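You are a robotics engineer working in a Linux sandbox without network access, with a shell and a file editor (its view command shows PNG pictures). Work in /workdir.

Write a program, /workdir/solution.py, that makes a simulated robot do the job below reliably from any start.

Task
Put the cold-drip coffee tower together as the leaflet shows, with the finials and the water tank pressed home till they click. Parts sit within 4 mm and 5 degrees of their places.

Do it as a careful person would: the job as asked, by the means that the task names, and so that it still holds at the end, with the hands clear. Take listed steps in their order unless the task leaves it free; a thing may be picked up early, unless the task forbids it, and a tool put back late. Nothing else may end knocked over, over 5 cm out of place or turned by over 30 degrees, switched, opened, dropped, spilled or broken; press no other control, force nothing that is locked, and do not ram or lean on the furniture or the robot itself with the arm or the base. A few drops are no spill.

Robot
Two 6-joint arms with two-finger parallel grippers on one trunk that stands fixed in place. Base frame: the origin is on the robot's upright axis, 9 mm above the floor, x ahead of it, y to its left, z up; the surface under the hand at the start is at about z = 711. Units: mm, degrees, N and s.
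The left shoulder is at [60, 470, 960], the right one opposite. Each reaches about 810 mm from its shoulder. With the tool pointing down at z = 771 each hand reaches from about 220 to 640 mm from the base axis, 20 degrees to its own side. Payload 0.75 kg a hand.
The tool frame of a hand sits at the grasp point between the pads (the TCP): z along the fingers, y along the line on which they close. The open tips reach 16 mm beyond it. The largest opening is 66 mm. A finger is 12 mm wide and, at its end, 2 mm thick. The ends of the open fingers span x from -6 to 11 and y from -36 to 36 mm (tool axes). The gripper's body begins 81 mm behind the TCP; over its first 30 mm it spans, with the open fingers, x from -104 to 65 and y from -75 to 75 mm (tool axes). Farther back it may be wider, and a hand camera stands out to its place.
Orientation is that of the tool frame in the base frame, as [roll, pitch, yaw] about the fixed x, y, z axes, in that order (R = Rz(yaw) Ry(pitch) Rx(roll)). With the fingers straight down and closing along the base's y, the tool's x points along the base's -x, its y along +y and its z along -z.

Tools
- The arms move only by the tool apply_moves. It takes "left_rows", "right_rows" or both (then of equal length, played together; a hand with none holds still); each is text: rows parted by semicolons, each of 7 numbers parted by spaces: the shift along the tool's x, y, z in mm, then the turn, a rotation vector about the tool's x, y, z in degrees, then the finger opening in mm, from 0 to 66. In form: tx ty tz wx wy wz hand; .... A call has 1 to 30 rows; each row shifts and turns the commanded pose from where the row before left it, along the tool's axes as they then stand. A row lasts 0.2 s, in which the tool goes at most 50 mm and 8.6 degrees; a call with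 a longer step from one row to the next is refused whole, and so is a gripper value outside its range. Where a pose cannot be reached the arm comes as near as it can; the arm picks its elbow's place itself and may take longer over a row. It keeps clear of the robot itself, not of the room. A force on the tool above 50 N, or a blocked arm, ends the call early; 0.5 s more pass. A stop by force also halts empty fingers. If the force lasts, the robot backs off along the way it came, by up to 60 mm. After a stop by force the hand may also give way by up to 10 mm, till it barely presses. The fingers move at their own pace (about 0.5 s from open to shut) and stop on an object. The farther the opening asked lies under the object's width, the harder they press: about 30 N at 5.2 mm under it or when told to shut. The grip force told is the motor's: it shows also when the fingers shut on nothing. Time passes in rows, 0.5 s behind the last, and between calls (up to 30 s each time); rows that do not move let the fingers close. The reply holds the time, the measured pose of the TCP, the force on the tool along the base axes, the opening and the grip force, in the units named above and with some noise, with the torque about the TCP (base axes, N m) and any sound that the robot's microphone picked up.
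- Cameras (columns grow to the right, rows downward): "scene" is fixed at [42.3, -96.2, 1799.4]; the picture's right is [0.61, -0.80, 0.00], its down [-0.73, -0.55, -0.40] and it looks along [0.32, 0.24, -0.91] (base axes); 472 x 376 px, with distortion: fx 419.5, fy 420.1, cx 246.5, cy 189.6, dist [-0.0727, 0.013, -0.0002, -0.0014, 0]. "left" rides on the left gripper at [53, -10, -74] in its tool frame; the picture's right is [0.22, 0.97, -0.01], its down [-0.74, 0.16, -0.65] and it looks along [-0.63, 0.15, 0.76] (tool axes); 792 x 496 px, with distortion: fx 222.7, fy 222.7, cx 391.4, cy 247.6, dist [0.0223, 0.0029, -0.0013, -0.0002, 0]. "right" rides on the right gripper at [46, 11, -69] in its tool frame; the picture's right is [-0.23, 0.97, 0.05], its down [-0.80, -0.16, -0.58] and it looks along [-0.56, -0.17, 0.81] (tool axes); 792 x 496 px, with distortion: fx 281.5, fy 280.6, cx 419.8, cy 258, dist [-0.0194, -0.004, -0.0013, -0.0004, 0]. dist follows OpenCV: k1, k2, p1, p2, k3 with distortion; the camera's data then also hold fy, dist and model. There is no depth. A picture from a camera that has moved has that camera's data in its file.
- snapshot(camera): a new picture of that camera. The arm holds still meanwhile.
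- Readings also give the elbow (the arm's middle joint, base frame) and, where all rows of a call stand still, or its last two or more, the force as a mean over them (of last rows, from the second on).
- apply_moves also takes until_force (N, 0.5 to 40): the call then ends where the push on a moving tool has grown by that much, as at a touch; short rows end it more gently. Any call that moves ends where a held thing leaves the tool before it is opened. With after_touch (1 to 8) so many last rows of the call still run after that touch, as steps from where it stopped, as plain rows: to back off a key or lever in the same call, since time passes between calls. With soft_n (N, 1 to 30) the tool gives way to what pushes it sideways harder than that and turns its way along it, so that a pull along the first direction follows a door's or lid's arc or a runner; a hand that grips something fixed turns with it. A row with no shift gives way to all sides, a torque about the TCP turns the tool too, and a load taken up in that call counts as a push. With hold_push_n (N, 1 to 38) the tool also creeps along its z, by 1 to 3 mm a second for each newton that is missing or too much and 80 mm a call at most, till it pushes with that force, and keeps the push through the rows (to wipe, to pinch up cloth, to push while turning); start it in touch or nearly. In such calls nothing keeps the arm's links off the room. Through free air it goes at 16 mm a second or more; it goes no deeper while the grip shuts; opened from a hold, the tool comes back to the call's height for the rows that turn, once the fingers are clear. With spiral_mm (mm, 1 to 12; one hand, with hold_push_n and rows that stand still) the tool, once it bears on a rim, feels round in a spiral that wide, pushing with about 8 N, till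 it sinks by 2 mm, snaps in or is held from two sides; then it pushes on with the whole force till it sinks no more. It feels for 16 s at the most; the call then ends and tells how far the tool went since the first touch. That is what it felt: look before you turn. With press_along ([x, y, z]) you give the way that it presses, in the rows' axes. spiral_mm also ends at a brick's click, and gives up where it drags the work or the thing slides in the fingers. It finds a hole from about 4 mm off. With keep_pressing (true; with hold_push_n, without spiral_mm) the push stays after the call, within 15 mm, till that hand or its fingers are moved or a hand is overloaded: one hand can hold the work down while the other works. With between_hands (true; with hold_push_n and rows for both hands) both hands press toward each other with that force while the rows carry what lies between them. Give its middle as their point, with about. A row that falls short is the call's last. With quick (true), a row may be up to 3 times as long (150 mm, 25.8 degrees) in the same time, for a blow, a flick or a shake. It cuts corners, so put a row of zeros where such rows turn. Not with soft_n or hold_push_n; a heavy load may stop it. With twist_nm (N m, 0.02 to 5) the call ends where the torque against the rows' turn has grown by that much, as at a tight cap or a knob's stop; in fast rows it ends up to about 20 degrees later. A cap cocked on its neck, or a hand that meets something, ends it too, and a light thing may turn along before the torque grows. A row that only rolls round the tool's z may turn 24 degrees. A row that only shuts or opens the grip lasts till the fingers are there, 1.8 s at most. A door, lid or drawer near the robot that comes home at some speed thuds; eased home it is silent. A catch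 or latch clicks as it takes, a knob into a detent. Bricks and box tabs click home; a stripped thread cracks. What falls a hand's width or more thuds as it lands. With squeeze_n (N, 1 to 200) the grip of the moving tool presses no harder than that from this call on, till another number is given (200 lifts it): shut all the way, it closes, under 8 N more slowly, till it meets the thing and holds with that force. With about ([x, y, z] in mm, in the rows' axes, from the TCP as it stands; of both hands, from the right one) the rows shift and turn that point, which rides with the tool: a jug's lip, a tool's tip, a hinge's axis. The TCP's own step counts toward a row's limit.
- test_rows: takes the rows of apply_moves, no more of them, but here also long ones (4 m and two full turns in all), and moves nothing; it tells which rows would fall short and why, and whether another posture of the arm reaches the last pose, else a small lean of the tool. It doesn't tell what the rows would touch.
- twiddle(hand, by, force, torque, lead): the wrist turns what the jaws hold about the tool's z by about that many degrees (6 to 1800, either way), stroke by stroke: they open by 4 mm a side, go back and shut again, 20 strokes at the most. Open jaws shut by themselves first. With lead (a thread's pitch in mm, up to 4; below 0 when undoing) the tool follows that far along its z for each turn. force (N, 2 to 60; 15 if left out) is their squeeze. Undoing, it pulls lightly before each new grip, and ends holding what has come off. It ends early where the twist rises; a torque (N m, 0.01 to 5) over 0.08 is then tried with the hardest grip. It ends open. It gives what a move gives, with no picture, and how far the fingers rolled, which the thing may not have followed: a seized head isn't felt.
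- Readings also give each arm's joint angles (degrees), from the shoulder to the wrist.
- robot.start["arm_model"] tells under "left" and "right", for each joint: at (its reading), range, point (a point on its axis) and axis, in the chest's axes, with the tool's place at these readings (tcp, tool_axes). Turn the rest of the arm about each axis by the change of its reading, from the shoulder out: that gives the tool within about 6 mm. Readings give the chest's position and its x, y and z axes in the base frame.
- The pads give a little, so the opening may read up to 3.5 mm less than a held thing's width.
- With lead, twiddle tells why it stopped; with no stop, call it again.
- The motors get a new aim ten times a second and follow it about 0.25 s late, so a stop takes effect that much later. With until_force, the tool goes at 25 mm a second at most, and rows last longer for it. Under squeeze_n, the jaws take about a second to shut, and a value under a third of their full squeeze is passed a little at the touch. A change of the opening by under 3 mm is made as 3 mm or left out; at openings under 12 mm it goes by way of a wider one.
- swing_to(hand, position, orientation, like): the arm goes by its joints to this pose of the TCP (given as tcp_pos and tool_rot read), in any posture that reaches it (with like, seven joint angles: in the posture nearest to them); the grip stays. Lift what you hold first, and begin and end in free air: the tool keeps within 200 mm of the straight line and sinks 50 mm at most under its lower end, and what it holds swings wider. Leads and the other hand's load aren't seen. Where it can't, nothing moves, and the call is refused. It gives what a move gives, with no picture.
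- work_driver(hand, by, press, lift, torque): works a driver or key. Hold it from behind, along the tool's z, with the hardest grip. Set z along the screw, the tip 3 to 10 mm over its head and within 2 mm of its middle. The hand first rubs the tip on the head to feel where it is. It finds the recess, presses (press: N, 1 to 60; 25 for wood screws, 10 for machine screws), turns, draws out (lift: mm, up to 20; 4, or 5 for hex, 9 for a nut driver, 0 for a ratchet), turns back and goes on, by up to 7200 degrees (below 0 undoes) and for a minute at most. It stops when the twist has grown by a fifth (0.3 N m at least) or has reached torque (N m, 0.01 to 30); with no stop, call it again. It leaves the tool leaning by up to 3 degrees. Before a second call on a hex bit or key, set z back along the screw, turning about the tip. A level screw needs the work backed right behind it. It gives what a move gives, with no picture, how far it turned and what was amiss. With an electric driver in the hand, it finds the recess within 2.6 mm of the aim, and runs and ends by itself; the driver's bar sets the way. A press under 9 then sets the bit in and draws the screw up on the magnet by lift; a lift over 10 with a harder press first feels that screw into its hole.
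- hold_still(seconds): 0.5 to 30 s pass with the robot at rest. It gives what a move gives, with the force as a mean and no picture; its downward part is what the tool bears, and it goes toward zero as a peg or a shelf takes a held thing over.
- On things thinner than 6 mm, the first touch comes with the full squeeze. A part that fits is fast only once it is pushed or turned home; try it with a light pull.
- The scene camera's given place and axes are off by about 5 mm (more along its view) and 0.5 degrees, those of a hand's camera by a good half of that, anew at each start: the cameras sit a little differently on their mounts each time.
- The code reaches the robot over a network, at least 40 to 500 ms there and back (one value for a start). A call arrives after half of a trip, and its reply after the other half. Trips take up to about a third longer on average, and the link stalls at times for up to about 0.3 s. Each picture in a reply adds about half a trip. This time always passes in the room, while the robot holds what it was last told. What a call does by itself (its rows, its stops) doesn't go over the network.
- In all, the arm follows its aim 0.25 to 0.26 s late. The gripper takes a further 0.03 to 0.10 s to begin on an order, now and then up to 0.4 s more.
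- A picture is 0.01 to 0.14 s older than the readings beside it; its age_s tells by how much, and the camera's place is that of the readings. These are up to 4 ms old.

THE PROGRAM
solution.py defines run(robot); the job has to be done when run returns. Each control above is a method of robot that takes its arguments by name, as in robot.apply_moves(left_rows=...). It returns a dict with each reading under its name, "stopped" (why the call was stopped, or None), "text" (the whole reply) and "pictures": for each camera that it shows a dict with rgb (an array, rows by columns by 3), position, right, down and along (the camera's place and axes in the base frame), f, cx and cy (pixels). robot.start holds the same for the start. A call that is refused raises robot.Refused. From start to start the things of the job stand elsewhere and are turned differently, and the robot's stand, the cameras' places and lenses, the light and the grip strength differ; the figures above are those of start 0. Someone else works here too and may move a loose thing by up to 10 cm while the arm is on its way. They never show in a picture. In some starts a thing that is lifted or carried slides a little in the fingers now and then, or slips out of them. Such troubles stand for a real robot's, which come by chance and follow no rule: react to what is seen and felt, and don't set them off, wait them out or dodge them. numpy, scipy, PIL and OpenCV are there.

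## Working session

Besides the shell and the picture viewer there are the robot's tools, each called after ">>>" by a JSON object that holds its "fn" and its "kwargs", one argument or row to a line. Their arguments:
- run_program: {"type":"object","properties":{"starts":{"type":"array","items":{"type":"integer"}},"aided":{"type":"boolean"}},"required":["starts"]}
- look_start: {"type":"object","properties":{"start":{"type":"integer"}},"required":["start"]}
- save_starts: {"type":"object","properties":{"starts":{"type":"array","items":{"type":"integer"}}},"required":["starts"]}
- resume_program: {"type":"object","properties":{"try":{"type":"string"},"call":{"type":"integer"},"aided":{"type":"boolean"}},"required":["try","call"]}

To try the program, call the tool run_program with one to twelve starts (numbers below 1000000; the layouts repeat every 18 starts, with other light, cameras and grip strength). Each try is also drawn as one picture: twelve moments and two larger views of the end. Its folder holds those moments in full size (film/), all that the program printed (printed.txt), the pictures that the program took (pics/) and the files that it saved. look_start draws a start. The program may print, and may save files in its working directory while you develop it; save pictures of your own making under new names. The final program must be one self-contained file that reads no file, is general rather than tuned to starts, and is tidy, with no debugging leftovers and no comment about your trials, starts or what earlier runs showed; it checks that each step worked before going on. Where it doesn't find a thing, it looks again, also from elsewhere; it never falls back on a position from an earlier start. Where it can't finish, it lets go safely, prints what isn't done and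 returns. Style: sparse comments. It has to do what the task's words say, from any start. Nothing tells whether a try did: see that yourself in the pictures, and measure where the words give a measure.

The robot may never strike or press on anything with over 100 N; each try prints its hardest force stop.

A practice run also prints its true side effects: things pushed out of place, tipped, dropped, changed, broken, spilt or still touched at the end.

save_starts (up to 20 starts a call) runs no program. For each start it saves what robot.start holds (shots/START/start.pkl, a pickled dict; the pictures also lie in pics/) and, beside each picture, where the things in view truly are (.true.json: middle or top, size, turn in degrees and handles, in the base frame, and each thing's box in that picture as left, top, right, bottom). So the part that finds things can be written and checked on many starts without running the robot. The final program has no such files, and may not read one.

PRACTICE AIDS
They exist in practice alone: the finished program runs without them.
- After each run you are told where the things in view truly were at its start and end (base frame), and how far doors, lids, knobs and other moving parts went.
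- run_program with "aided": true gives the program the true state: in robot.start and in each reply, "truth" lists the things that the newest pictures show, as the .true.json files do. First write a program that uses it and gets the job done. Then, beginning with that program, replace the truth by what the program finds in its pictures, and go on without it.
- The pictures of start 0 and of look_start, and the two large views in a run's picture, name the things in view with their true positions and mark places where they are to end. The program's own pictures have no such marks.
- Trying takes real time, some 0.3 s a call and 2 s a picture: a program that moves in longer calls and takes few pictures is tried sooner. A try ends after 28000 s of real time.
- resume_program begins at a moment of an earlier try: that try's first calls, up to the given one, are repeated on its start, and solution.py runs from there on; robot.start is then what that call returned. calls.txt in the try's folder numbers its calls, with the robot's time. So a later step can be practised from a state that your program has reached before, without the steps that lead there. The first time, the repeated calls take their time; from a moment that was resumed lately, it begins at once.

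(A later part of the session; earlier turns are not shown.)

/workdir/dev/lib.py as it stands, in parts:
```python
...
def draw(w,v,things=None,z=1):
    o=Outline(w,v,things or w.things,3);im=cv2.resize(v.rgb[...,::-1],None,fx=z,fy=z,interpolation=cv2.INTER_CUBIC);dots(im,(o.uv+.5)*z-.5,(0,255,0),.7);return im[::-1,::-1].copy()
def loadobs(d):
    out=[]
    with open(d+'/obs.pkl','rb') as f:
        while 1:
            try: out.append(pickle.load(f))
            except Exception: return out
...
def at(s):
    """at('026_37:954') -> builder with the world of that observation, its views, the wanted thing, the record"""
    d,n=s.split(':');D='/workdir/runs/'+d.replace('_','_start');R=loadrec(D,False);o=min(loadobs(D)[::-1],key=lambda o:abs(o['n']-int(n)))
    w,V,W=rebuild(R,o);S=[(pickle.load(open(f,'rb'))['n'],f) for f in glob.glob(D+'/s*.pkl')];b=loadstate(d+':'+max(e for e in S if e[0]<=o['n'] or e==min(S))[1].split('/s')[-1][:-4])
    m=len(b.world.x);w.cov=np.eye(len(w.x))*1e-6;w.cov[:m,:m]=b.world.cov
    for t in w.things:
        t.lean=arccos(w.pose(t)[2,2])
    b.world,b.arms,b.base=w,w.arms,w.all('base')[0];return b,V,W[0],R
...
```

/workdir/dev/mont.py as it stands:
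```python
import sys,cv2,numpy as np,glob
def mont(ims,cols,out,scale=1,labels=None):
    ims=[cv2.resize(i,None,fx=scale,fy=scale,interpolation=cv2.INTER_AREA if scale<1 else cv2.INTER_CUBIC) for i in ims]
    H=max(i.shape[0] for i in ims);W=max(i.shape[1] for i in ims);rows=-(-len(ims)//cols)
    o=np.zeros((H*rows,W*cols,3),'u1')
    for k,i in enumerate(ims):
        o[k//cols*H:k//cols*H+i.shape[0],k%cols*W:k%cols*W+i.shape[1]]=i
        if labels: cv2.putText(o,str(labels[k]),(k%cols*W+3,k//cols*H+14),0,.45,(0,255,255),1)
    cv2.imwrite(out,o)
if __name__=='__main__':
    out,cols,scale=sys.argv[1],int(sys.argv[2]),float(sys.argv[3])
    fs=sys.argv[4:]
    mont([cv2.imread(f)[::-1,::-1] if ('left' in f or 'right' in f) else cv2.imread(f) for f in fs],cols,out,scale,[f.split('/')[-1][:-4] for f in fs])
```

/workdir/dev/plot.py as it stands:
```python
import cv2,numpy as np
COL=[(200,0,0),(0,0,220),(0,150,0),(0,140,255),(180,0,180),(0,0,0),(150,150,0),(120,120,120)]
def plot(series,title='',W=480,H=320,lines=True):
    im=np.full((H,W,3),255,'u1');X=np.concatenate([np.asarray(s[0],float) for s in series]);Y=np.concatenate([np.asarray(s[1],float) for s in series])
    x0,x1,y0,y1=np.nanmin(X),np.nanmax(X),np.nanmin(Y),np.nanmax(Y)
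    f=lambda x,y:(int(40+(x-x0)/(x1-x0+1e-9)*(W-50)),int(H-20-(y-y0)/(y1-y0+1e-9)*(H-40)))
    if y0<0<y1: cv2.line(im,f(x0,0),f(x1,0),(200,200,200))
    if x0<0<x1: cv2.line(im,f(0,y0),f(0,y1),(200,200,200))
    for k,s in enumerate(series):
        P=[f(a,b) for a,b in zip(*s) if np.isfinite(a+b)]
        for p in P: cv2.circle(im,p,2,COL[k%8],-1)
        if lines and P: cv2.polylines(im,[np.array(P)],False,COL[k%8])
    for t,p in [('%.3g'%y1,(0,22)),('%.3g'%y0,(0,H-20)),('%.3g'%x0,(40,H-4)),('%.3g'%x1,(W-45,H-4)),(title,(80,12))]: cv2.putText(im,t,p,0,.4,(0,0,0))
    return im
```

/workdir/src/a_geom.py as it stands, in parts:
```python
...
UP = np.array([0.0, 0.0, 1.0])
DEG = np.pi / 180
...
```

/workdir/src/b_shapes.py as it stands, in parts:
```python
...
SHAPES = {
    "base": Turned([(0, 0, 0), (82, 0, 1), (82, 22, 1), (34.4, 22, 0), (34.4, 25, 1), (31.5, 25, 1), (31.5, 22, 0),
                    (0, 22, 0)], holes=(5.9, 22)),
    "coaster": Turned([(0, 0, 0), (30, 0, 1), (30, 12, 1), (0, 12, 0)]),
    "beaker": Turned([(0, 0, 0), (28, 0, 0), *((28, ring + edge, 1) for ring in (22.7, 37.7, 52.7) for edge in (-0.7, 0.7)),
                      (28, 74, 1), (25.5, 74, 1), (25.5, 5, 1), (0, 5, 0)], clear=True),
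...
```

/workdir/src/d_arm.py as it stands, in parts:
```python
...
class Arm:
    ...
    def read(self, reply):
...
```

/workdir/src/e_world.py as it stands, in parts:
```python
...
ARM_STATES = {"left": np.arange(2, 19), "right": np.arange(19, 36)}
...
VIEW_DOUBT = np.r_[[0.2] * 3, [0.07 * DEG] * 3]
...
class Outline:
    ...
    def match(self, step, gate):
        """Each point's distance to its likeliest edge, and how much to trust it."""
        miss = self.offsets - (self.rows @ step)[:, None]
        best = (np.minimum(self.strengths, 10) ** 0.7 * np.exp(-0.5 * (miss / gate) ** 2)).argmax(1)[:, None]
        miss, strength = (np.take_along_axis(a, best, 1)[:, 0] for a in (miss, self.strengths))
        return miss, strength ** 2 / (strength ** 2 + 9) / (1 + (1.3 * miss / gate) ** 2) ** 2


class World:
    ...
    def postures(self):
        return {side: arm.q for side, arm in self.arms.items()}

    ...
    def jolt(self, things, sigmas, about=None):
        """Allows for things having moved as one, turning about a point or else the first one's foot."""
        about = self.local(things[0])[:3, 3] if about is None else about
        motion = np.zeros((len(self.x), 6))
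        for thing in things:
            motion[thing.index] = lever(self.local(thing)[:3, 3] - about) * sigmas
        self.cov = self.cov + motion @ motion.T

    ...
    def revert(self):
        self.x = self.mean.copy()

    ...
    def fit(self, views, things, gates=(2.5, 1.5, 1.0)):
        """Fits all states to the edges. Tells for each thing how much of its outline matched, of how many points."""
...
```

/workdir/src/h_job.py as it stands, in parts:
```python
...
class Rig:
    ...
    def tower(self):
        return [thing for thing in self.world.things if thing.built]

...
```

View /workdir/v/a.png

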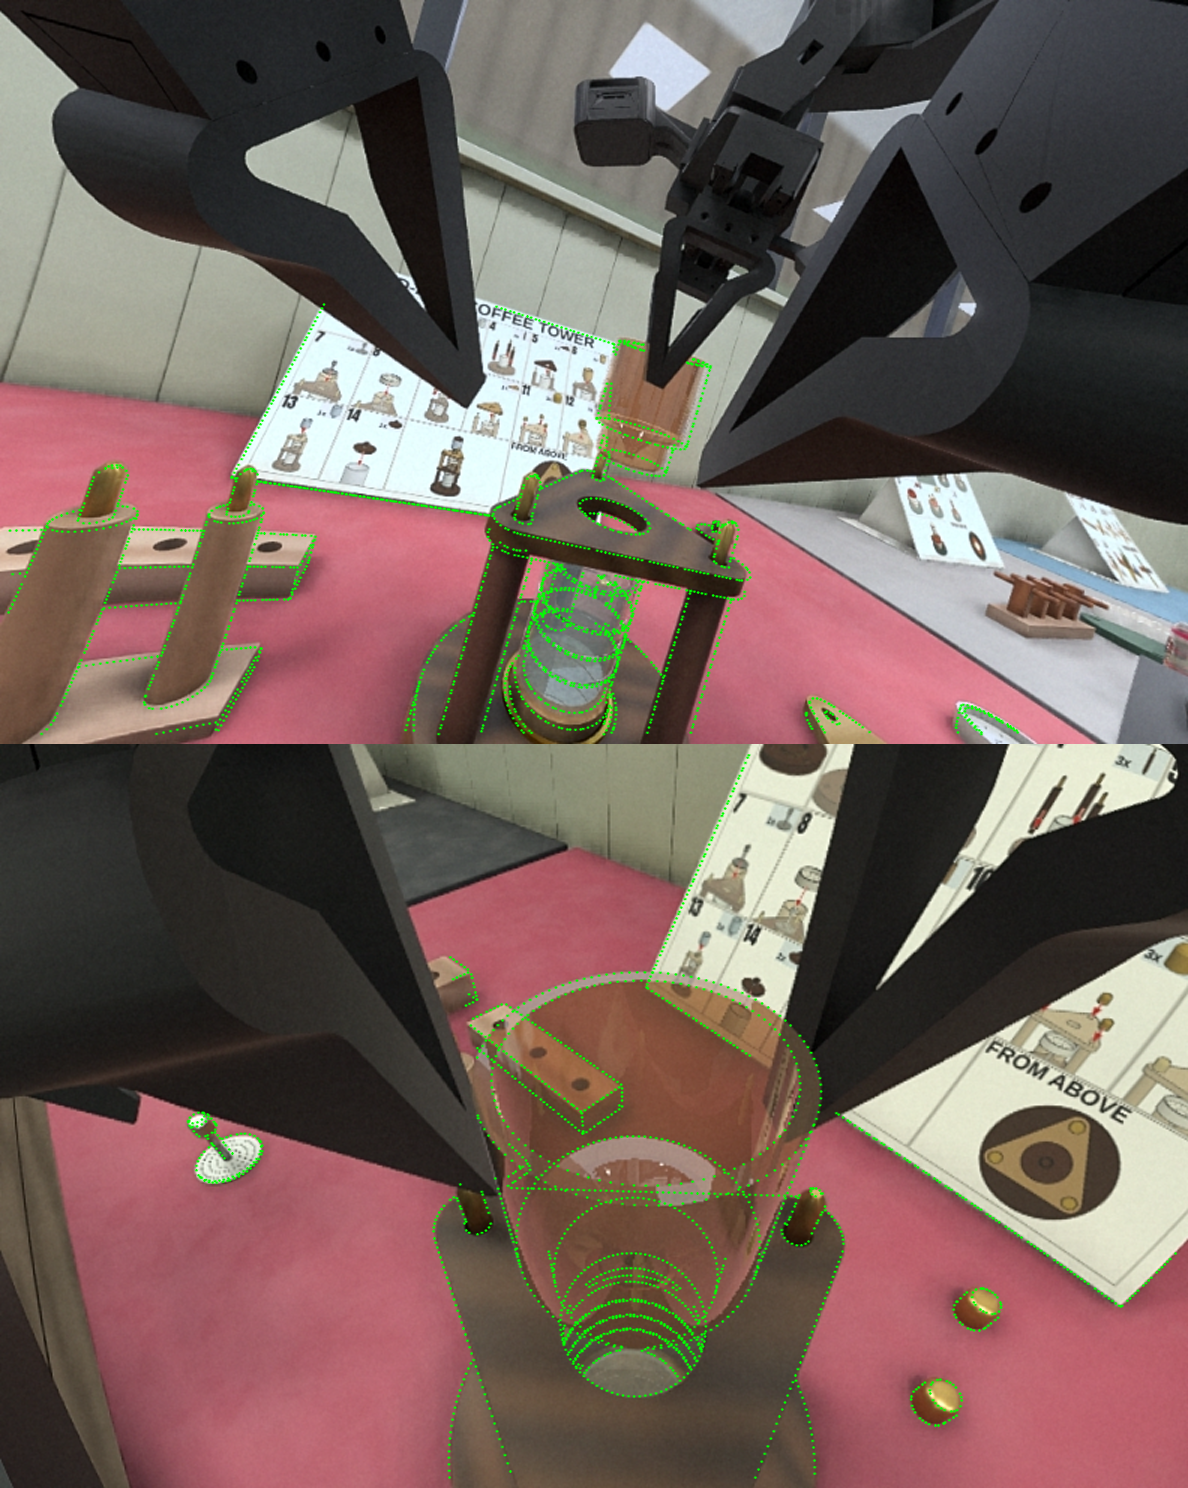

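```bash
cd /workdir/dev; export OMP_NUM_THREADS=1 OPENBLAS_NUM_THREADS=1; cat rec.py; cat e2.py; cat > /tmp/t.py <<'E'
exec(open('/workdir/dev/lib.py').read())
log=print
b,V,t,R=at('046_164:344')
w=b.world
T=b.tower()
print([x.kind for x in T])
w.jolt([t], np.r_[1.5,.5,1.5,np.radians([1.2,3.7,1.2])], 10*UP)
x0=w.x.copy()
print(np.sqrt(np.diag(w.cov))[ARM_STATES['left']]/np.r_[[DEG]*6,1,1,1,DEG,DEG,1,1,1,[DEG]*3])
print(w.x[ARM_STATES['left']]/np.r_[[DEG]*6,1,1,1,DEG,DEG,1,1,1,[DEG]*3])
q=b.match(V,T,[],w.cov);print(q)
print((w.x-x0)[ARM_STATES['left']]/np.r_[[DEG]*6,1,1,1,DEG,DEG,1,1,1,[DEG]*3])
ims=[draw(w,V[0],None,1.5)]
q=b.match(V,[t],T,w.posterior);print(q)
ims+=[draw(w,V[1],None,1.5)]
print((w.x-x0)[t.index])
for v in V: print(v.postures[v.side]/DEG, w.arms[v.side].q/DEG)
cv2.imwrite('/workdir/v/a.png',np.vstack(ims))
for n in range(336,346): print(n,R[n][0],{k:v for k,v in R[n][1].items() if 'rows' not in k},R[n][2].get('left_joint angles'),R[n][2].get('left_force'),R[n][2].get('stopped'))
E
python3 /tmp/t.py
```

```text
import pickle, time
class Rec:
    """dev only: records calls and replies"""
    def __init__(s, robot):
        s.r=robot;s.start=robot.start;s.Refused=robot.Refused;s.f=open('rec.pkl','wb');s.n=s.tries=0;s.t0=time.time();s.keep('start',{},robot.start)
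    def keep(s,name,k,r):
        r=dict(r);r['pictures']={c:{**p,'rgb':cv2.imencode('.png',np.asarray(p['rgb']),[cv2.IMWRITE_PNG_COMPRESSION,1])[1]} for c,p in r.get('pictures',{}).items()}
        pickle.dump((name,k,r),s.f);s.f.flush();s.last=r
    def __getattr__(s,name):
        def f(**k):
            s.tries+=1
            if s.tries>2600 or time.time()-s.t0>6000: raise SystemError('watchdog')
            r=getattr(s.r,name)(**k);s.n+=1;s.keep(name,k,r);return r
        return f

import traceback,glob
np.set_printoptions(precision=1,suppress=True,linewidth=200)
_L=None;_T=[0]
def log(*a):
    _T[0]=_R.last.get('time_s',_T[0]);print('%d/%d'%(_R.n,_T[0]),*a,file=_L,flush=True)
def save(b,i):
    r=b.robot;b.robot=None
    for a in b.arms.values(): a.robot=None
    sh=[t.shape for t in b.world.things]
    st=dict(x=b.world.x,mean=b.world.mean,cov=b.world.cov,things=[{k:v for k,v in vars(t).items() if k not in('shape','grasp','seat','failed')}|{'seat':t.seat and t.built and (b.world.things.index(t.seat.host),*t.seat[1:])} for t in b.world.things],arms={h:dict(vars(a)) for h,a in b.arms.items()},region=b.region,mat=b.mat,n=r.n,i=i)
    pickle.dump(st,open('s%d.pkl'%i,'wb'));b.robot=r;log('saved',i)
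    for a in b.arms.values(): a.robot=r
def load(robot,f):
    st=pickle.load(open(f,'rb'));b=Builder.__new__(Builder);b.robot=robot;b.arms={}
    for h,d in st['arms'].items(): a=b.arms[h]=Arm.__new__(Arm);a.clicks=0;vars(a).update(d);a.robot=robot
    w=b.world=World(b.arms);w.x,w.mean,w.cov=st['x'],st['mean'],st['cov']
    for d in st['things']: t=Thing(d['kind'],w.shape(d['kind']),d['index']);vars(t).update(d);w.things.append(t)
    for t in w.things: t.seat=t.seat and Seat(w.things[t.seat[0]],*t.seat[1:])
    b.rng=np.random.default_rng(1);b.base=w.things[0];b.region=st['region'];b.mat=st['mat'];b.sweeps=0;return b,st['i']
_obs=Rig.observe
def _observe(self,views,thing,tower=()):
    w=self.world;prior=(w.mean.copy(),w.cov.copy());ok=None
    try: ok=_obs(self,views,thing,tower);return ok
    finally:
        _dump(self,views,thing,ok,tower,prior)
_exa=Rig.examine
def _examine(self,thing,views):
    ok=_exa(self,thing,views);_dump(self,views,thing,ok,(),None);return ok
Rig.examine=_examine
def _dump(self,views,thing,ok,tower,prior):
        w=self.world
        for v in views: w.aim(v)
        pickle.dump(dict(n=_R.n,ok=ok,views=[(v.side,v.n,v.pose,v.postures,v.slack) for v in views],x=w.x.copy(),things=[(t.kind,t.index,t.anchor,t.hand,t.built) for t in w.things],wanted=[w.things.index(thing)],tower=len(tower),prior=prior,mounts={h:a.mount for h,a in self.arms.items()}),_O);_O.flush()
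Rig.observe=_observe
_look=Rig.look
def _lk(self,side):
    v=_look(self,side);v.n=_R.n;return v
Rig.look=_lk
_adv=Builder.advance;_S={'i':-1}
def _advance(self,kind):
    i=len(self.tower())-1
    if i!=_S['i']: _S['i']=i;save(self,i)
    _adv(self,kind)
Builder.advance=_advance
def run(robot):
    global _L,_R,_O
    cv2.setNumThreads(1)
    _R=robot=Rec(robot);_L=open('log.txt','w');_O=open('obs.pkl','wb')
    try:
        if robot.start.get('time_s',1)>0: b,first=load(robot,open('/workdir/dev/resume.txt').read().strip())
        else: b=Builder(robot);b.survey()
        b.build()
    except Trouble as t: log('TROUBLE',t);print(_S['i'],t)
    except Exception: log(traceback.format_exc());print(_S['i'],'crash');return
    b.finish();import resource
    print(b.undone()[:2],'cpu %d mem %d'%(time.process_time(),resource.getrusage(0).ru_maxrss/1e3))
['base', 'filter shelf', 'coaster', 'long post', 'long post', 'long post', 'beaker']
[0.16 0.15 0.15 0.08 0.09 0.23 1.77 1.34 1.49 0.06 0.07 0.17 0.24 0.35 0.03 0.04 0.2 ]
[-0.1   0.32 -0.08  0.86 -3.59  1.5  -1.77  1.29  0.22  0.05 -0.22 -1.43  1.15 -2.66  0.13  0.42  0.  ]
    searched 0.76 0.76
0.7621919304198573
[-0.06  0.03 -0.09 -0.06 -0.12 -0.08 -0.49  0.66 -0.32  0.02  0.02  0.05 -0.03 -0.36  0.    0.02  0.  ]
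    searched 0.59 0.59
0.5906230606271663
[-0.69 -0.23 -0.63  0.01 -0.01 -0.01]
[-75.73  14.45 110.53  73.81  29.34 -96.31] [-75.72  14.37 110.59  73.75  29.24 -96.24]
[51.27 15.88 88.83 -0.4  68.09  1.21] [51.26 15.88 88.92 -0.46 68.02  1.22]
336 snapshot {'camera': 'right'} None None None
337 apply_moves {} [-0.2, -34.8, 0.0, 114.8, 0.2, 85.3, -0.3] [2.0, -0.2, 2.5] None
338 apply_moves {} [-0.2, -34.8, 0.0, 114.8, 0.2, 85.3, -0.3] [1.9, -0.3, 2.7] None
339 swing_to {'hand': 'right', 'position': [345.03096704001547, -118.82973984336705, 1037.2091817145385], 'orientation': [-179.78044781106084, 9.505803924614943, -130.23789282445762], 'like': [51.13191842194071, 11.666776628991057, 0.0, 79.76618636097409, -0.4539265905963214, 79.06941144958964, 1.43711471190035]} [-0.2, -34.8, 0.0, 114.8, 0.2, 85.3, -0.3] [1.8, -0.4, 2.3] None
340 swing_to {'hand': 'right', 'position': [346.6268455321941, -115.1681501126603, 960.5814938132769], 'orientation': [-179.82563187308563, 7.668685173979659, -129.93953422013428], 'like': [51.21299375884566, 15.67249455354144, 0.0, 88.63596133055512, -0.35382071321956643, 68.0282469352913, 1.2746207246913706]} [-0.2, -34.8, 0.0, 114.8, 0.2, 85.3, -0.3] [2.4, -0.4, 2.5] None
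341 swing_to {'hand': 'left', 'position': [275.6517298871695, 0.2412895634330141, 945.9186069133999], 'orientation': [-178.9906305535777, 52.71419466038961, 141.60158546743816], 'like': [75.78042116090845, 14.27909707014232, 0.0, 110.02038861345115, -73.58752958951688, 29.267816423550293, 95.95148627205117]} [75.7, 14.5, 0.0, 110.4, -72.9, 29.7, 95.5] [-1.2, 2.3, 1.3] None
342 hold_still {'seconds': 0.5} [75.7, 14.5, 0.0, 110.4, -73.6, 29.2, 96.0] [-0.8, 1.9, 0.7] None
343 snapshot {'camera': 'left'} None None None
344 snapshot {'camera': 'right'} None None None
345 swing_to {'hand': 'left', 'position': [269.5287899205029, 108.65021715930243, 1237.7823916154796], 'orientation': [-177.0637483693326, 51.91406051336539, 97.99736724227714], 'like': [45.94830436270292, -11.32864217234725, 0.0, 82.8945284868016, 33.01087291828861, 67.6982878569368, -38.70613562395713]} [46.1, -9.5, 0.0, 83.6, 32.4, 67.6, -38.3] [0.3, -0.8, -1.1] None
```

View /workdir/v/a.png

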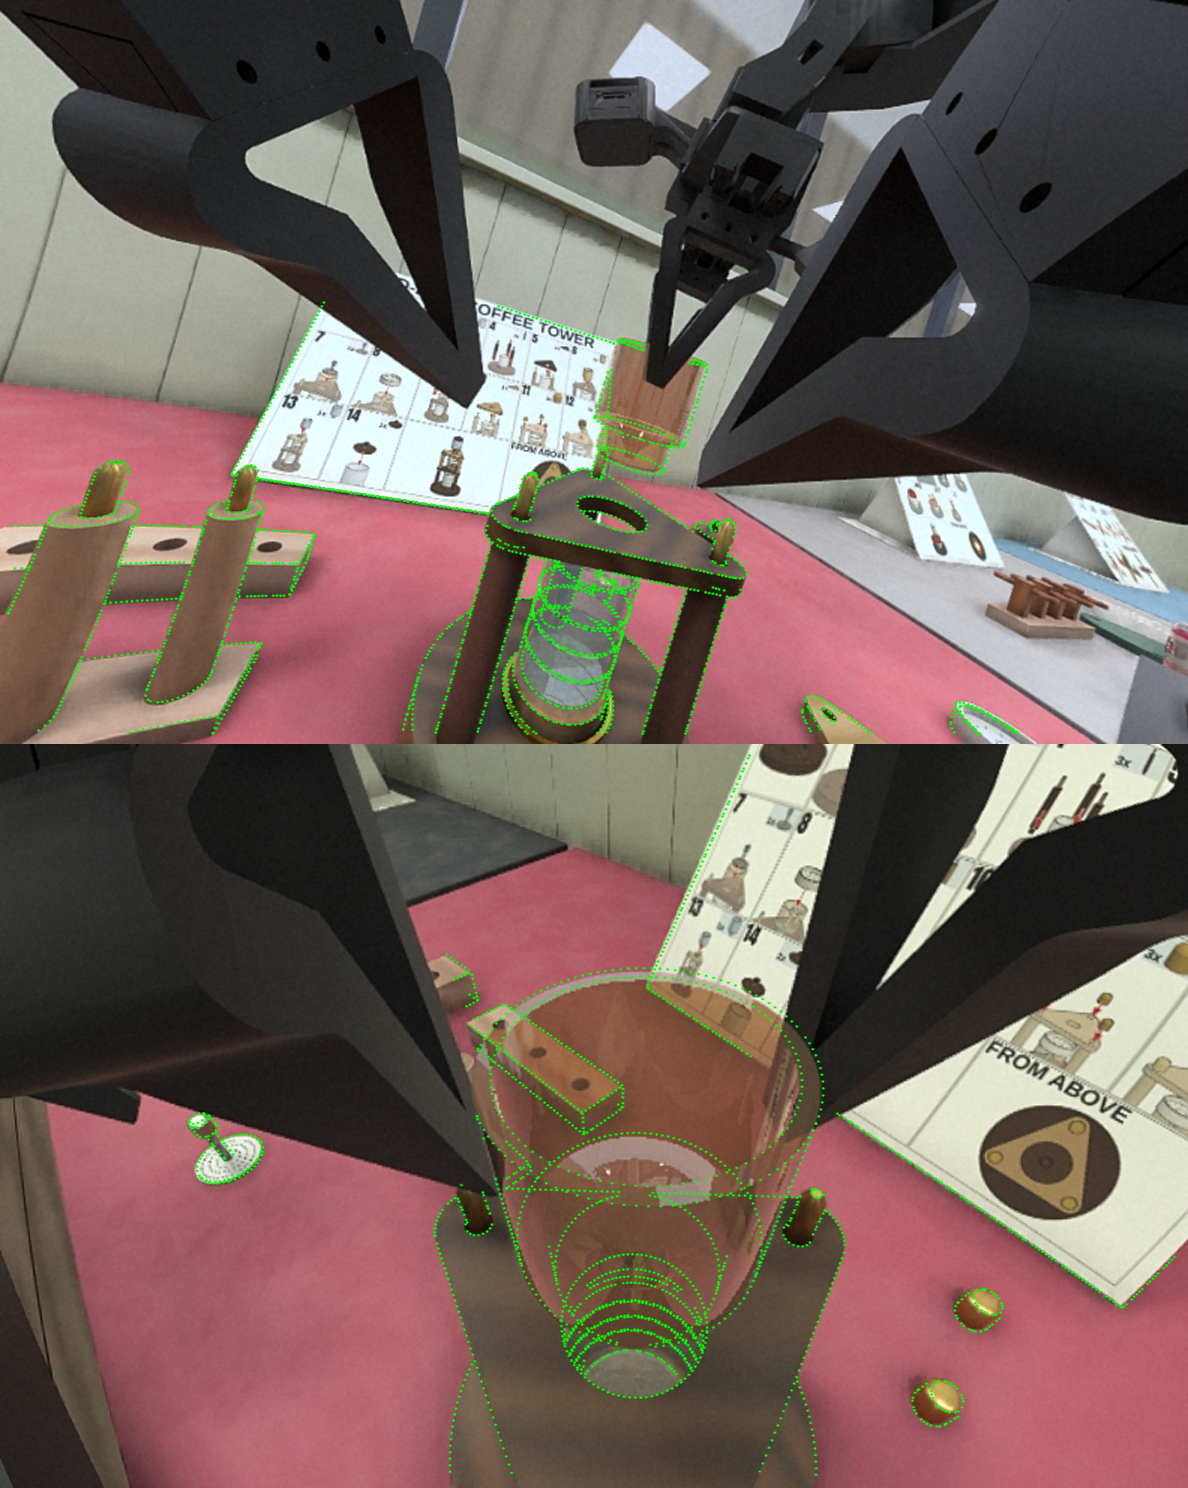

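```bash
cd /workdir/dev; export OMP_NUM_THREADS=1 OPENBLAS_NUM_THREADS=1; grep -n "obs\|^[0-9/]* [A-Z]" ../runs/046_start164/log.txt | sed -n 1,75p; cat > /tmp/t.py <<'E'
exec(open('/workdir/dev/lib.py').read())
log=print
b,V,t,R=at('046_164:344')
O=loadobs('/workdir/runs/046_start164')
U=np.r_[[DEG]*6,1,1,1,DEG,DEG,1,1,1,[DEG]*3]
for o in O:
    if o['n']<350: print(o['n'],o['x'][ARM_STATES['left']]/U)
o=[o for o in O if o['n']==344][0]
w=b.world
w.mean,w.cov=o['prior'];w.revert()
VIEW_DOUBT[:]=np.r_[[3]*3,[1*DEG]*3]
things=[x for x in w.things if x.kind in SHAPES]
print(w.fit(V[:1],things,(4,4,2.5,2.5,1.5,1,1)).values())
print(V[0].slack/U[[6,6,6,0,0,0]])
cv2.imwrite('/workdir/v/a.png',draw(w,V[0],None,2))
E
python3 /tmp/t.py
```

```text
3:78/103 COASTER right lean 0  cost 3.3 skew 0
4:81/103   obs coaster 1.26 tower 1.00 
7:83/139   obs coaster 1.29 tower 1.00 
19:94/153   obs coaster 1.21 tower 1.00 
22:100/153   obs coaster 1.14 tower 1.02 
25:103/164   obs coaster 1.21 tower 1.05 
33:110/172   obs coaster 1.28 tower 1.01 
38:116/179   obs coaster 1.32 tower 1.04 
41:116/179 BEAKER right lean 20  cost 0.8 skew 0
42:122/179   obs beaker 0.87 tower 1.00 
45:124/192   obs beaker 0.89 tower 1.00 
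53:131/203   obs beaker 1.04 tower 1.00 
57:138/203   obs beaker 0.77 tower 0.97 
61:141/219   obs beaker 0.81 tower 0.92 
67:146/224   obs beaker 0.85 tower 0.94 
72:151/230   obs beaker 0.83 tower 0.98 
75:151/230 LONG POST right lean 40  cost 2.3 skew 0
76:156/230   obs long post 1.13 tower 1.00 
79:158/243   obs long post 1.09 tower 1.00 
88:166/256   obs long post 0.95 tower 1.00 
91:173/256   obs long post 0.90 tower 1.00 
95:176/276   obs long post 0.69 tower 1.01 
101:180/281   obs long post 1.20 tower 1.05 
105:185/287   obs long post 1.16 tower 0.97 
108:185/287 LONG POST left lean 30  cost 1.9 skew 0
109:190/287   obs long post 1.10 tower 1.00 
112:192/300   obs long post 1.12 tower 1.00 
121:200/313   obs long post 1.26 tower 1.00 
125:208/313   obs long post 1.06 tower 0.80 
129:211/333   obs long post 0.98 tower 0.77 
141:221/345   obs long post 1.16 tower 0.77 
146:226/350   obs long post 1.17 tower 0.80 
149:226/350 LONG POST left lean 20  cost 0.7 skew 0
150:233/350   obs long post 1.19 tower 1.00 
153:235/372   obs long post 1.21 tower 1.00 
161:242/384   obs long post 1.16 tower 1.00 
164:249/384   obs long post 1.07 tower 1.06 
167:252/400   obs long post 0.89 tower 1.03 
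179:263/413   obs long post 0.89 tower 1.08 
183:268/421   obs long post 0.96 tower 1.05 
185:277/421   obs beaker 0.88 tower 1.03 
188:277/421 FILTER SHELF right lean 0  cost 2.1 skew 0
189:281/421   obs filter shelf 1.10 tower 1.00 
192:283/450   obs filter shelf 0.95 tower 1.00 
200:290/460   obs filter shelf 1.01 tower 1.00 
203:296/460   obs filter shelf 1.02 tower 0.86 
206:299/472   obs filter shelf 1.05 tower 0.99 
221:313/488   obs filter shelf 0.95 tower 0.88 
226:318/494   obs filter shelf 1.12 tower 0.83 
229:318/494 CUP right lean 10  cost 1.3 skew 0
230:325/494   obs cup 1.12 tower 1.00 
233:327/516   obs cup 1.01 tower 1.00 
243:336/528   obs cup 0.99 tower 1.00 
248:344/528   obs cup 0.44 tower 0.78 BAD
251:344/528   obs cup 0.44 tower 0.78 BAD
254:344/528   obs cup 0.44 tower 0.78 BAD
257:349/528   obs cup 0.99 tower 1.00 
261:354/528   obs cup 0.42 tower 0.81 BAD
264:354/528   obs cup 0.42 tower 0.81 BAD
267:354/528   obs cup 0.42 tower 0.81 BAD
270:359/528   obs cup 0.93 tower 1.00 
274:364/528   obs cup 0.38 tower 0.81 BAD
277:364/528   obs cup 0.39 tower 0.81 BAD
280:364/528   obs cup 0.39 tower 0.81 BAD
283:369/528   obs cup 0.96 tower 1.00 
287:374/528   obs cup 0.41 tower 0.80 BAD
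290:374/528   obs cup 0.44 tower 0.80 BAD
293:374/528   obs cup 0.44 tower 0.80 BAD
296:379/528   obs cup 0.98 tower 1.00 
300:384/528   obs cup 0.39 tower 0.83 BAD
303:384/528   obs cup 0.40 tower 0.83 BAD
306:384/528   obs cup 0.41 tower 0.83 BAD
309:389/528   obs cup 0.99 tower 1.00 
313:394/528   obs cup 0.40 tower 0.82 BAD
316:394/528   obs cup 0.41 tower 0.82 BAD
81 [-0.24  0.23 -0.05  0.66 -3.53  1.54 -2.73  0.6  -0.25  0.04 -0.19 -1.47  1.19 -2.45  0.11  0.38 -0.  ]
83 [-0.24  0.23 -0.05  0.66 -3.53  1.54 -2.73  0.6  -0.25  0.04 -0.19 -1.47  1.19 -2.45  0.11  0.38 -0.  ]
94 [-0.24  0.23 -0.05  0.66 -3.53  1.54 -2.74  0.6  -0.22  0.04 -0.2  -1.47  1.19 -2.46  0.11  0.38 -0.  ]
100 [-0.23  0.24 -0.05  0.68 -3.55  1.55 -2.65  0.58 -0.35  0.05 -0.2  -1.46  1.18 -2.48  0.11  0.39 -0.  ]
103 [-0.22  0.25 -0.04  0.68 -3.56  1.55 -2.64  0.52 -0.4   0.05 -0.2  -1.46  1.19 -2.46  0.11  0.39 -0.  ]
110 [-0.23  0.24 -0.05  0.69 -3.56  1.55 -2.66  0.52 -0.41  0.05 -0.21 -1.46  1.18 -2.46  0.11  0.39 -0.  ]
116 [-0.23  0.24 -0.04  0.69 -3.56  1.55 -2.69  0.51 -0.4   0.04 -0.21 -1.46  1.18 -2.45  0.11  0.39 -0.  ]
122 [-0.23  0.24 -0.04  0.69 -3.56  1.55 -2.69  0.51 -0.4   0.04 -0.21 -1.47  1.18 -2.45  0.11  0.39 -0.  ]
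124 [-0.23  0.24 -0.04  0.69 -3.56  1.55 -2.69  0.51 -0.41  0.04 -0.21 -1.47  1.18 -2.45  0.11  0.39 -0.  ]
131 [-0.23  0.24 -0.04  0.69 -3.56  1.55 -2.69  0.5  -0.37  0.04 -0.21 -1.46  1.18 -2.45  0.11  0.39 -0.  ]
138 [-0.3   0.22 -0.05  0.69 -3.55  1.54 -3.32  0.32  0.05  0.04 -0.21 -1.46  1.17 -2.48  0.11  0.4  -0.  ]
141 [-0.3   0.23 -0.04  0.69 -3.54  1.53 -3.36  0.23  0.24  0.04 -0.21 -1.46  1.17 -2.48  0.11  0.4  -0.  ]
146 [-0.3   0.23 -0.04  0.68 -3.53  1.53 -3.4   0.17  0.35  0.04 -0.21 -1.46  1.16 -2.48  0.11  0.4  -0.  ]
151 [-0.29  0.23 -0.03  0.67 -3.52  1.52 -3.48  0.14  0.43  0.04 -0.21 -1.47  1.16 -2.48  0.11  0.4  -0.  ]
156 [-0.29  0.23 -0.03  0.67 -3.52  1.52 -3.47  0.14  0.43  0.04 -0.21 -1.47  1.16 -2.48  0.11  0.4  -0.  ]
158 [-0.29  0.23 -0.03  0.67 -3.52  1.52 -3.47  0.14  0.43  0.04 -0.21 -1.47  1.16 -2.48  0.11  0.4  -0.  ]
166 [-0.29  0.23 -0.03  0.67 -3.52  1.52 -3.47  0.14  0.43  0.04 -0.21 -1.47  1.16 -2.47  0.11  0.4  -0.  ]
173 [-0.26  0.21 -0.01  0.67 -3.51  1.51 -3.64  0.64  0.65  0.04 -0.21 -1.47  1.16 -2.48  0.11  0.4  -0.  ]
176 [-0.26  0.21 -0.01  0.66 -3.51  1.51 -3.77  0.72  0.67  0.04 -0.21 -1.47  1.16 -2.48  0.11  0.4  -0.  ]
180 [-0.26  0.22  0.    0.65 -3.48  1.49 -3.69  0.6   0.81  0.04 -0.21 -1.47  1.16 -2.48  0.11  0.4  -0.  ]
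185 [-0.26  0.22  0.    0.65 -3.48  1.5  -3.7   0.63  0.78  0.04 -0.21 -1.47  1.16 -2.48  0.11  0.4  -0.  ]
190 [-0.27  0.22  0.    0.65 -3.49  1.49 -3.6   0.61  0.74  0.04 -0.21 -1.47  1.16 -2.48  0.11  0.4  -0.  ]
192 [-0.27  0.22  0.    0.65 -3.49  1.49 -3.6   0.61  0.75  0.04 -0.21 -1.47  1.16 -2.48  0.11  0.4  -0.  ]
200 [-0.27  0.22  0.01  0.65 -3.5   1.48 -3.6   0.65  0.79  0.04 -0.21 -1.46  1.14 -2.41  0.11  0.4   0.  ]
208 [-0.27  0.3   0.02  0.74 -3.59  1.52 -3.35  0.44  0.14  0.04 -0.22 -1.46  1.15 -2.38  0.11  0.4   0.  ]
211 [-0.26  0.28  0.    0.72 -3.59  1.51 -3.3   0.38 -0.15  0.04 -0.22 -1.46  1.15 -2.39  0.12  0.4  -0.  ]
221 [-0.27  0.26  0.02  0.73 -3.6   1.53 -3.24  0.39 -0.22  0.04 -0.22 -1.46  1.15 -2.4   0.11  0.4  -0.  ]
226 [-0.26  0.27  0.02  0.75 -3.62  1.52 -3.38  0.37 -0.11  0.04 -0.21 -1.45  1.15 -2.41  0.11  0.4  -0.  ]
233 [-0.26  0.26 -0.    0.75 -3.63  1.51 -3.32  0.39  0.05  0.04 -0.21 -1.45  1.15 -2.4   0.11  0.4  -0.  ]
235 [-0.26  0.26 -0.    0.75 -3.63  1.51 -3.32  0.39  0.04  0.04 -0.21 -1.45  1.15 -2.4   0.11  0.4  -0.  ]
242 [-0.27  0.26  0.    0.75 -3.63  1.51 -3.31  0.42  0.07  0.04 -0.22 -1.46  1.14 -2.36  0.11  0.4   0.  ]
249 [-0.25  0.26 -0.    0.71 -3.59  1.53 -2.94  0.3   0.66  0.04 -0.21 -1.45  1.14 -2.37  0.11  0.4   0.  ]
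252 [-0.24  0.26 -0.04  0.63 -3.52  1.56 -2.57  0.45  0.34  0.04 -0.22 -1.46  1.15 -2.38  0.12  0.4   0.  ]
263 [-0.23  0.29 -0.07  0.64 -3.51  1.55 -2.63  0.47  0.32  0.04 -0.22 -1.47  1.15 -2.38  0.12  0.4   0.  ]
268 [-0.24  0.3  -0.08  0.64 -3.5   1.56 -2.62  0.43  0.43  0.04 -0.23 -1.47  1.15 -2.38  0.12  0.4   0.  ]
277 [-0.26  0.3  -0.04  0.61 -3.53  1.59 -3.05  0.62  0.64  0.04 -0.22 -1.47  1.16 -2.43  0.11  0.41  0.  ]
281 [-0.26  0.31 -0.03  0.62 -3.52  1.6  -3.03  0.58  0.68  0.04 -0.23 -1.48  1.16 -2.42  0.11  0.41  0.  ]
283 [-0.26  0.31 -0.03  0.62 -3.52  1.6  -3.03  0.58  0.68  0.04 -0.23 -1.48  1.16 -2.42  0.11  0.41  0.  ]
290 [-0.26  0.31 -0.03  0.62 -3.52  1.6  -3.04  0.58  0.67  0.04 -0.23 -1.48  1.16 -2.42  0.11  0.41  0.  ]
296 [-0.08  0.34 -0.07  0.82 -3.62  1.56 -2.16  1.32  0.35  0.05 -0.22 -1.44  1.14 -2.65  0.12  0.42  0.  ]
299 [-0.08  0.33 -0.07  0.84 -3.62  1.54 -2.09  1.34  0.29  0.05 -0.22 -1.44  1.14 -2.65  0.12  0.42  0.  ]
313 [-0.09  0.34 -0.06  0.85 -3.61  1.51 -1.9   1.25  0.35  0.05 -0.22 -1.44  1.15 -2.65  0.12  0.42  0.  ]
318 [-0.1   0.32 -0.08  0.87 -3.59  1.5  -1.83  1.27  0.27  0.05 -0.22 -1.44  1.15 -2.66  0.12  0.42  0.  ]
325 [-0.1   0.32 -0.08  0.86 -3.59  1.5  -1.78  1.3   0.2   0.05 -0.22 -1.43  1.15 -2.66  0.13  0.42  0.  ]
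327 [-0.11  0.32 -0.08  0.86 -3.59  1.5  -1.77  1.29  0.2   0.05 -0.22 -1.44  1.15 -2.66  0.13  0.42  0.  ]
336 [-0.1   0.32 -0.08  0.86 -3.59  1.5  -1.77  1.29  0.22  0.05 -0.22 -1.43  1.15 -2.66  0.13  0.42  0.  ]
344 [-0.1   0.32 -0.08  0.86 -3.59  1.5  -1.77  1.29  0.22  0.05 -0.22 -1.43  1.15 -2.66  0.13  0.42  0.  ]
344 [-0.1   0.32 -0.08  0.86 -3.59  1.5  -1.77  1.29  0.22  0.05 -0.22 -1.43  1.15 -2.66  0.13  0.42  0.  ]
344 [-0.1   0.32 -0.08  0.86 -3.59  1.5  -1.77  1.29  0.22  0.05 -0.22 -1.43  1.15 -2.66  0.13  0.42  0.  ]
349 [-0.21  0.26 -0.07  0.86 -3.53  1.49 -2.46  1.24  0.4   0.05 -0.22 -1.43  1.15 -2.72  0.12  0.42  0.  ]
dict_values([(np.float64(0.6842606502839855), np.float64(98.0)), (np.float64(0.7637619184972949), np.float64(179.0)), (np.float64(0.7370937780608746), np.float64(33.0)), (np.float64(0.5596523476233046), np.float64(44.0)), (np.float64(0.8040808311935571), np.float64(35.0)), (np.float64(0.0), np.float64(0.0)), (np.float64(0.2696425021961434), np.float64(19.0)), (np.float64(0.45832839889431093), np.float64(40.0)), (np.float64(0.5856384283305057), np.float64(89.0)), (np.float64(0.6423640116542279), np.float64(118.0)), (np.float64(0.3531435787363982), np.float64(124.0)), (np.float64(0.1422747199225399), np.float64(16.0)), (np.float64(0.0), np.float64(0.0)), (np.float64(0.7612825900099547), np.float64(71.0)), (np.float64(0.0), np.float64(0.0)), (np.float64(0.6567940728619083), np.float64(115.0)), (np.float64(0.2149648703128554), np.float64(322.0)), (np.float64(0.0), np.float64(0.0)), (np.float64(0.0), np.float64(0.0)), (np.float64(0.0), np.float64(0.0))])
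[-1.69 -0.23 -0.11 -0.02  0.21  0.05]
```

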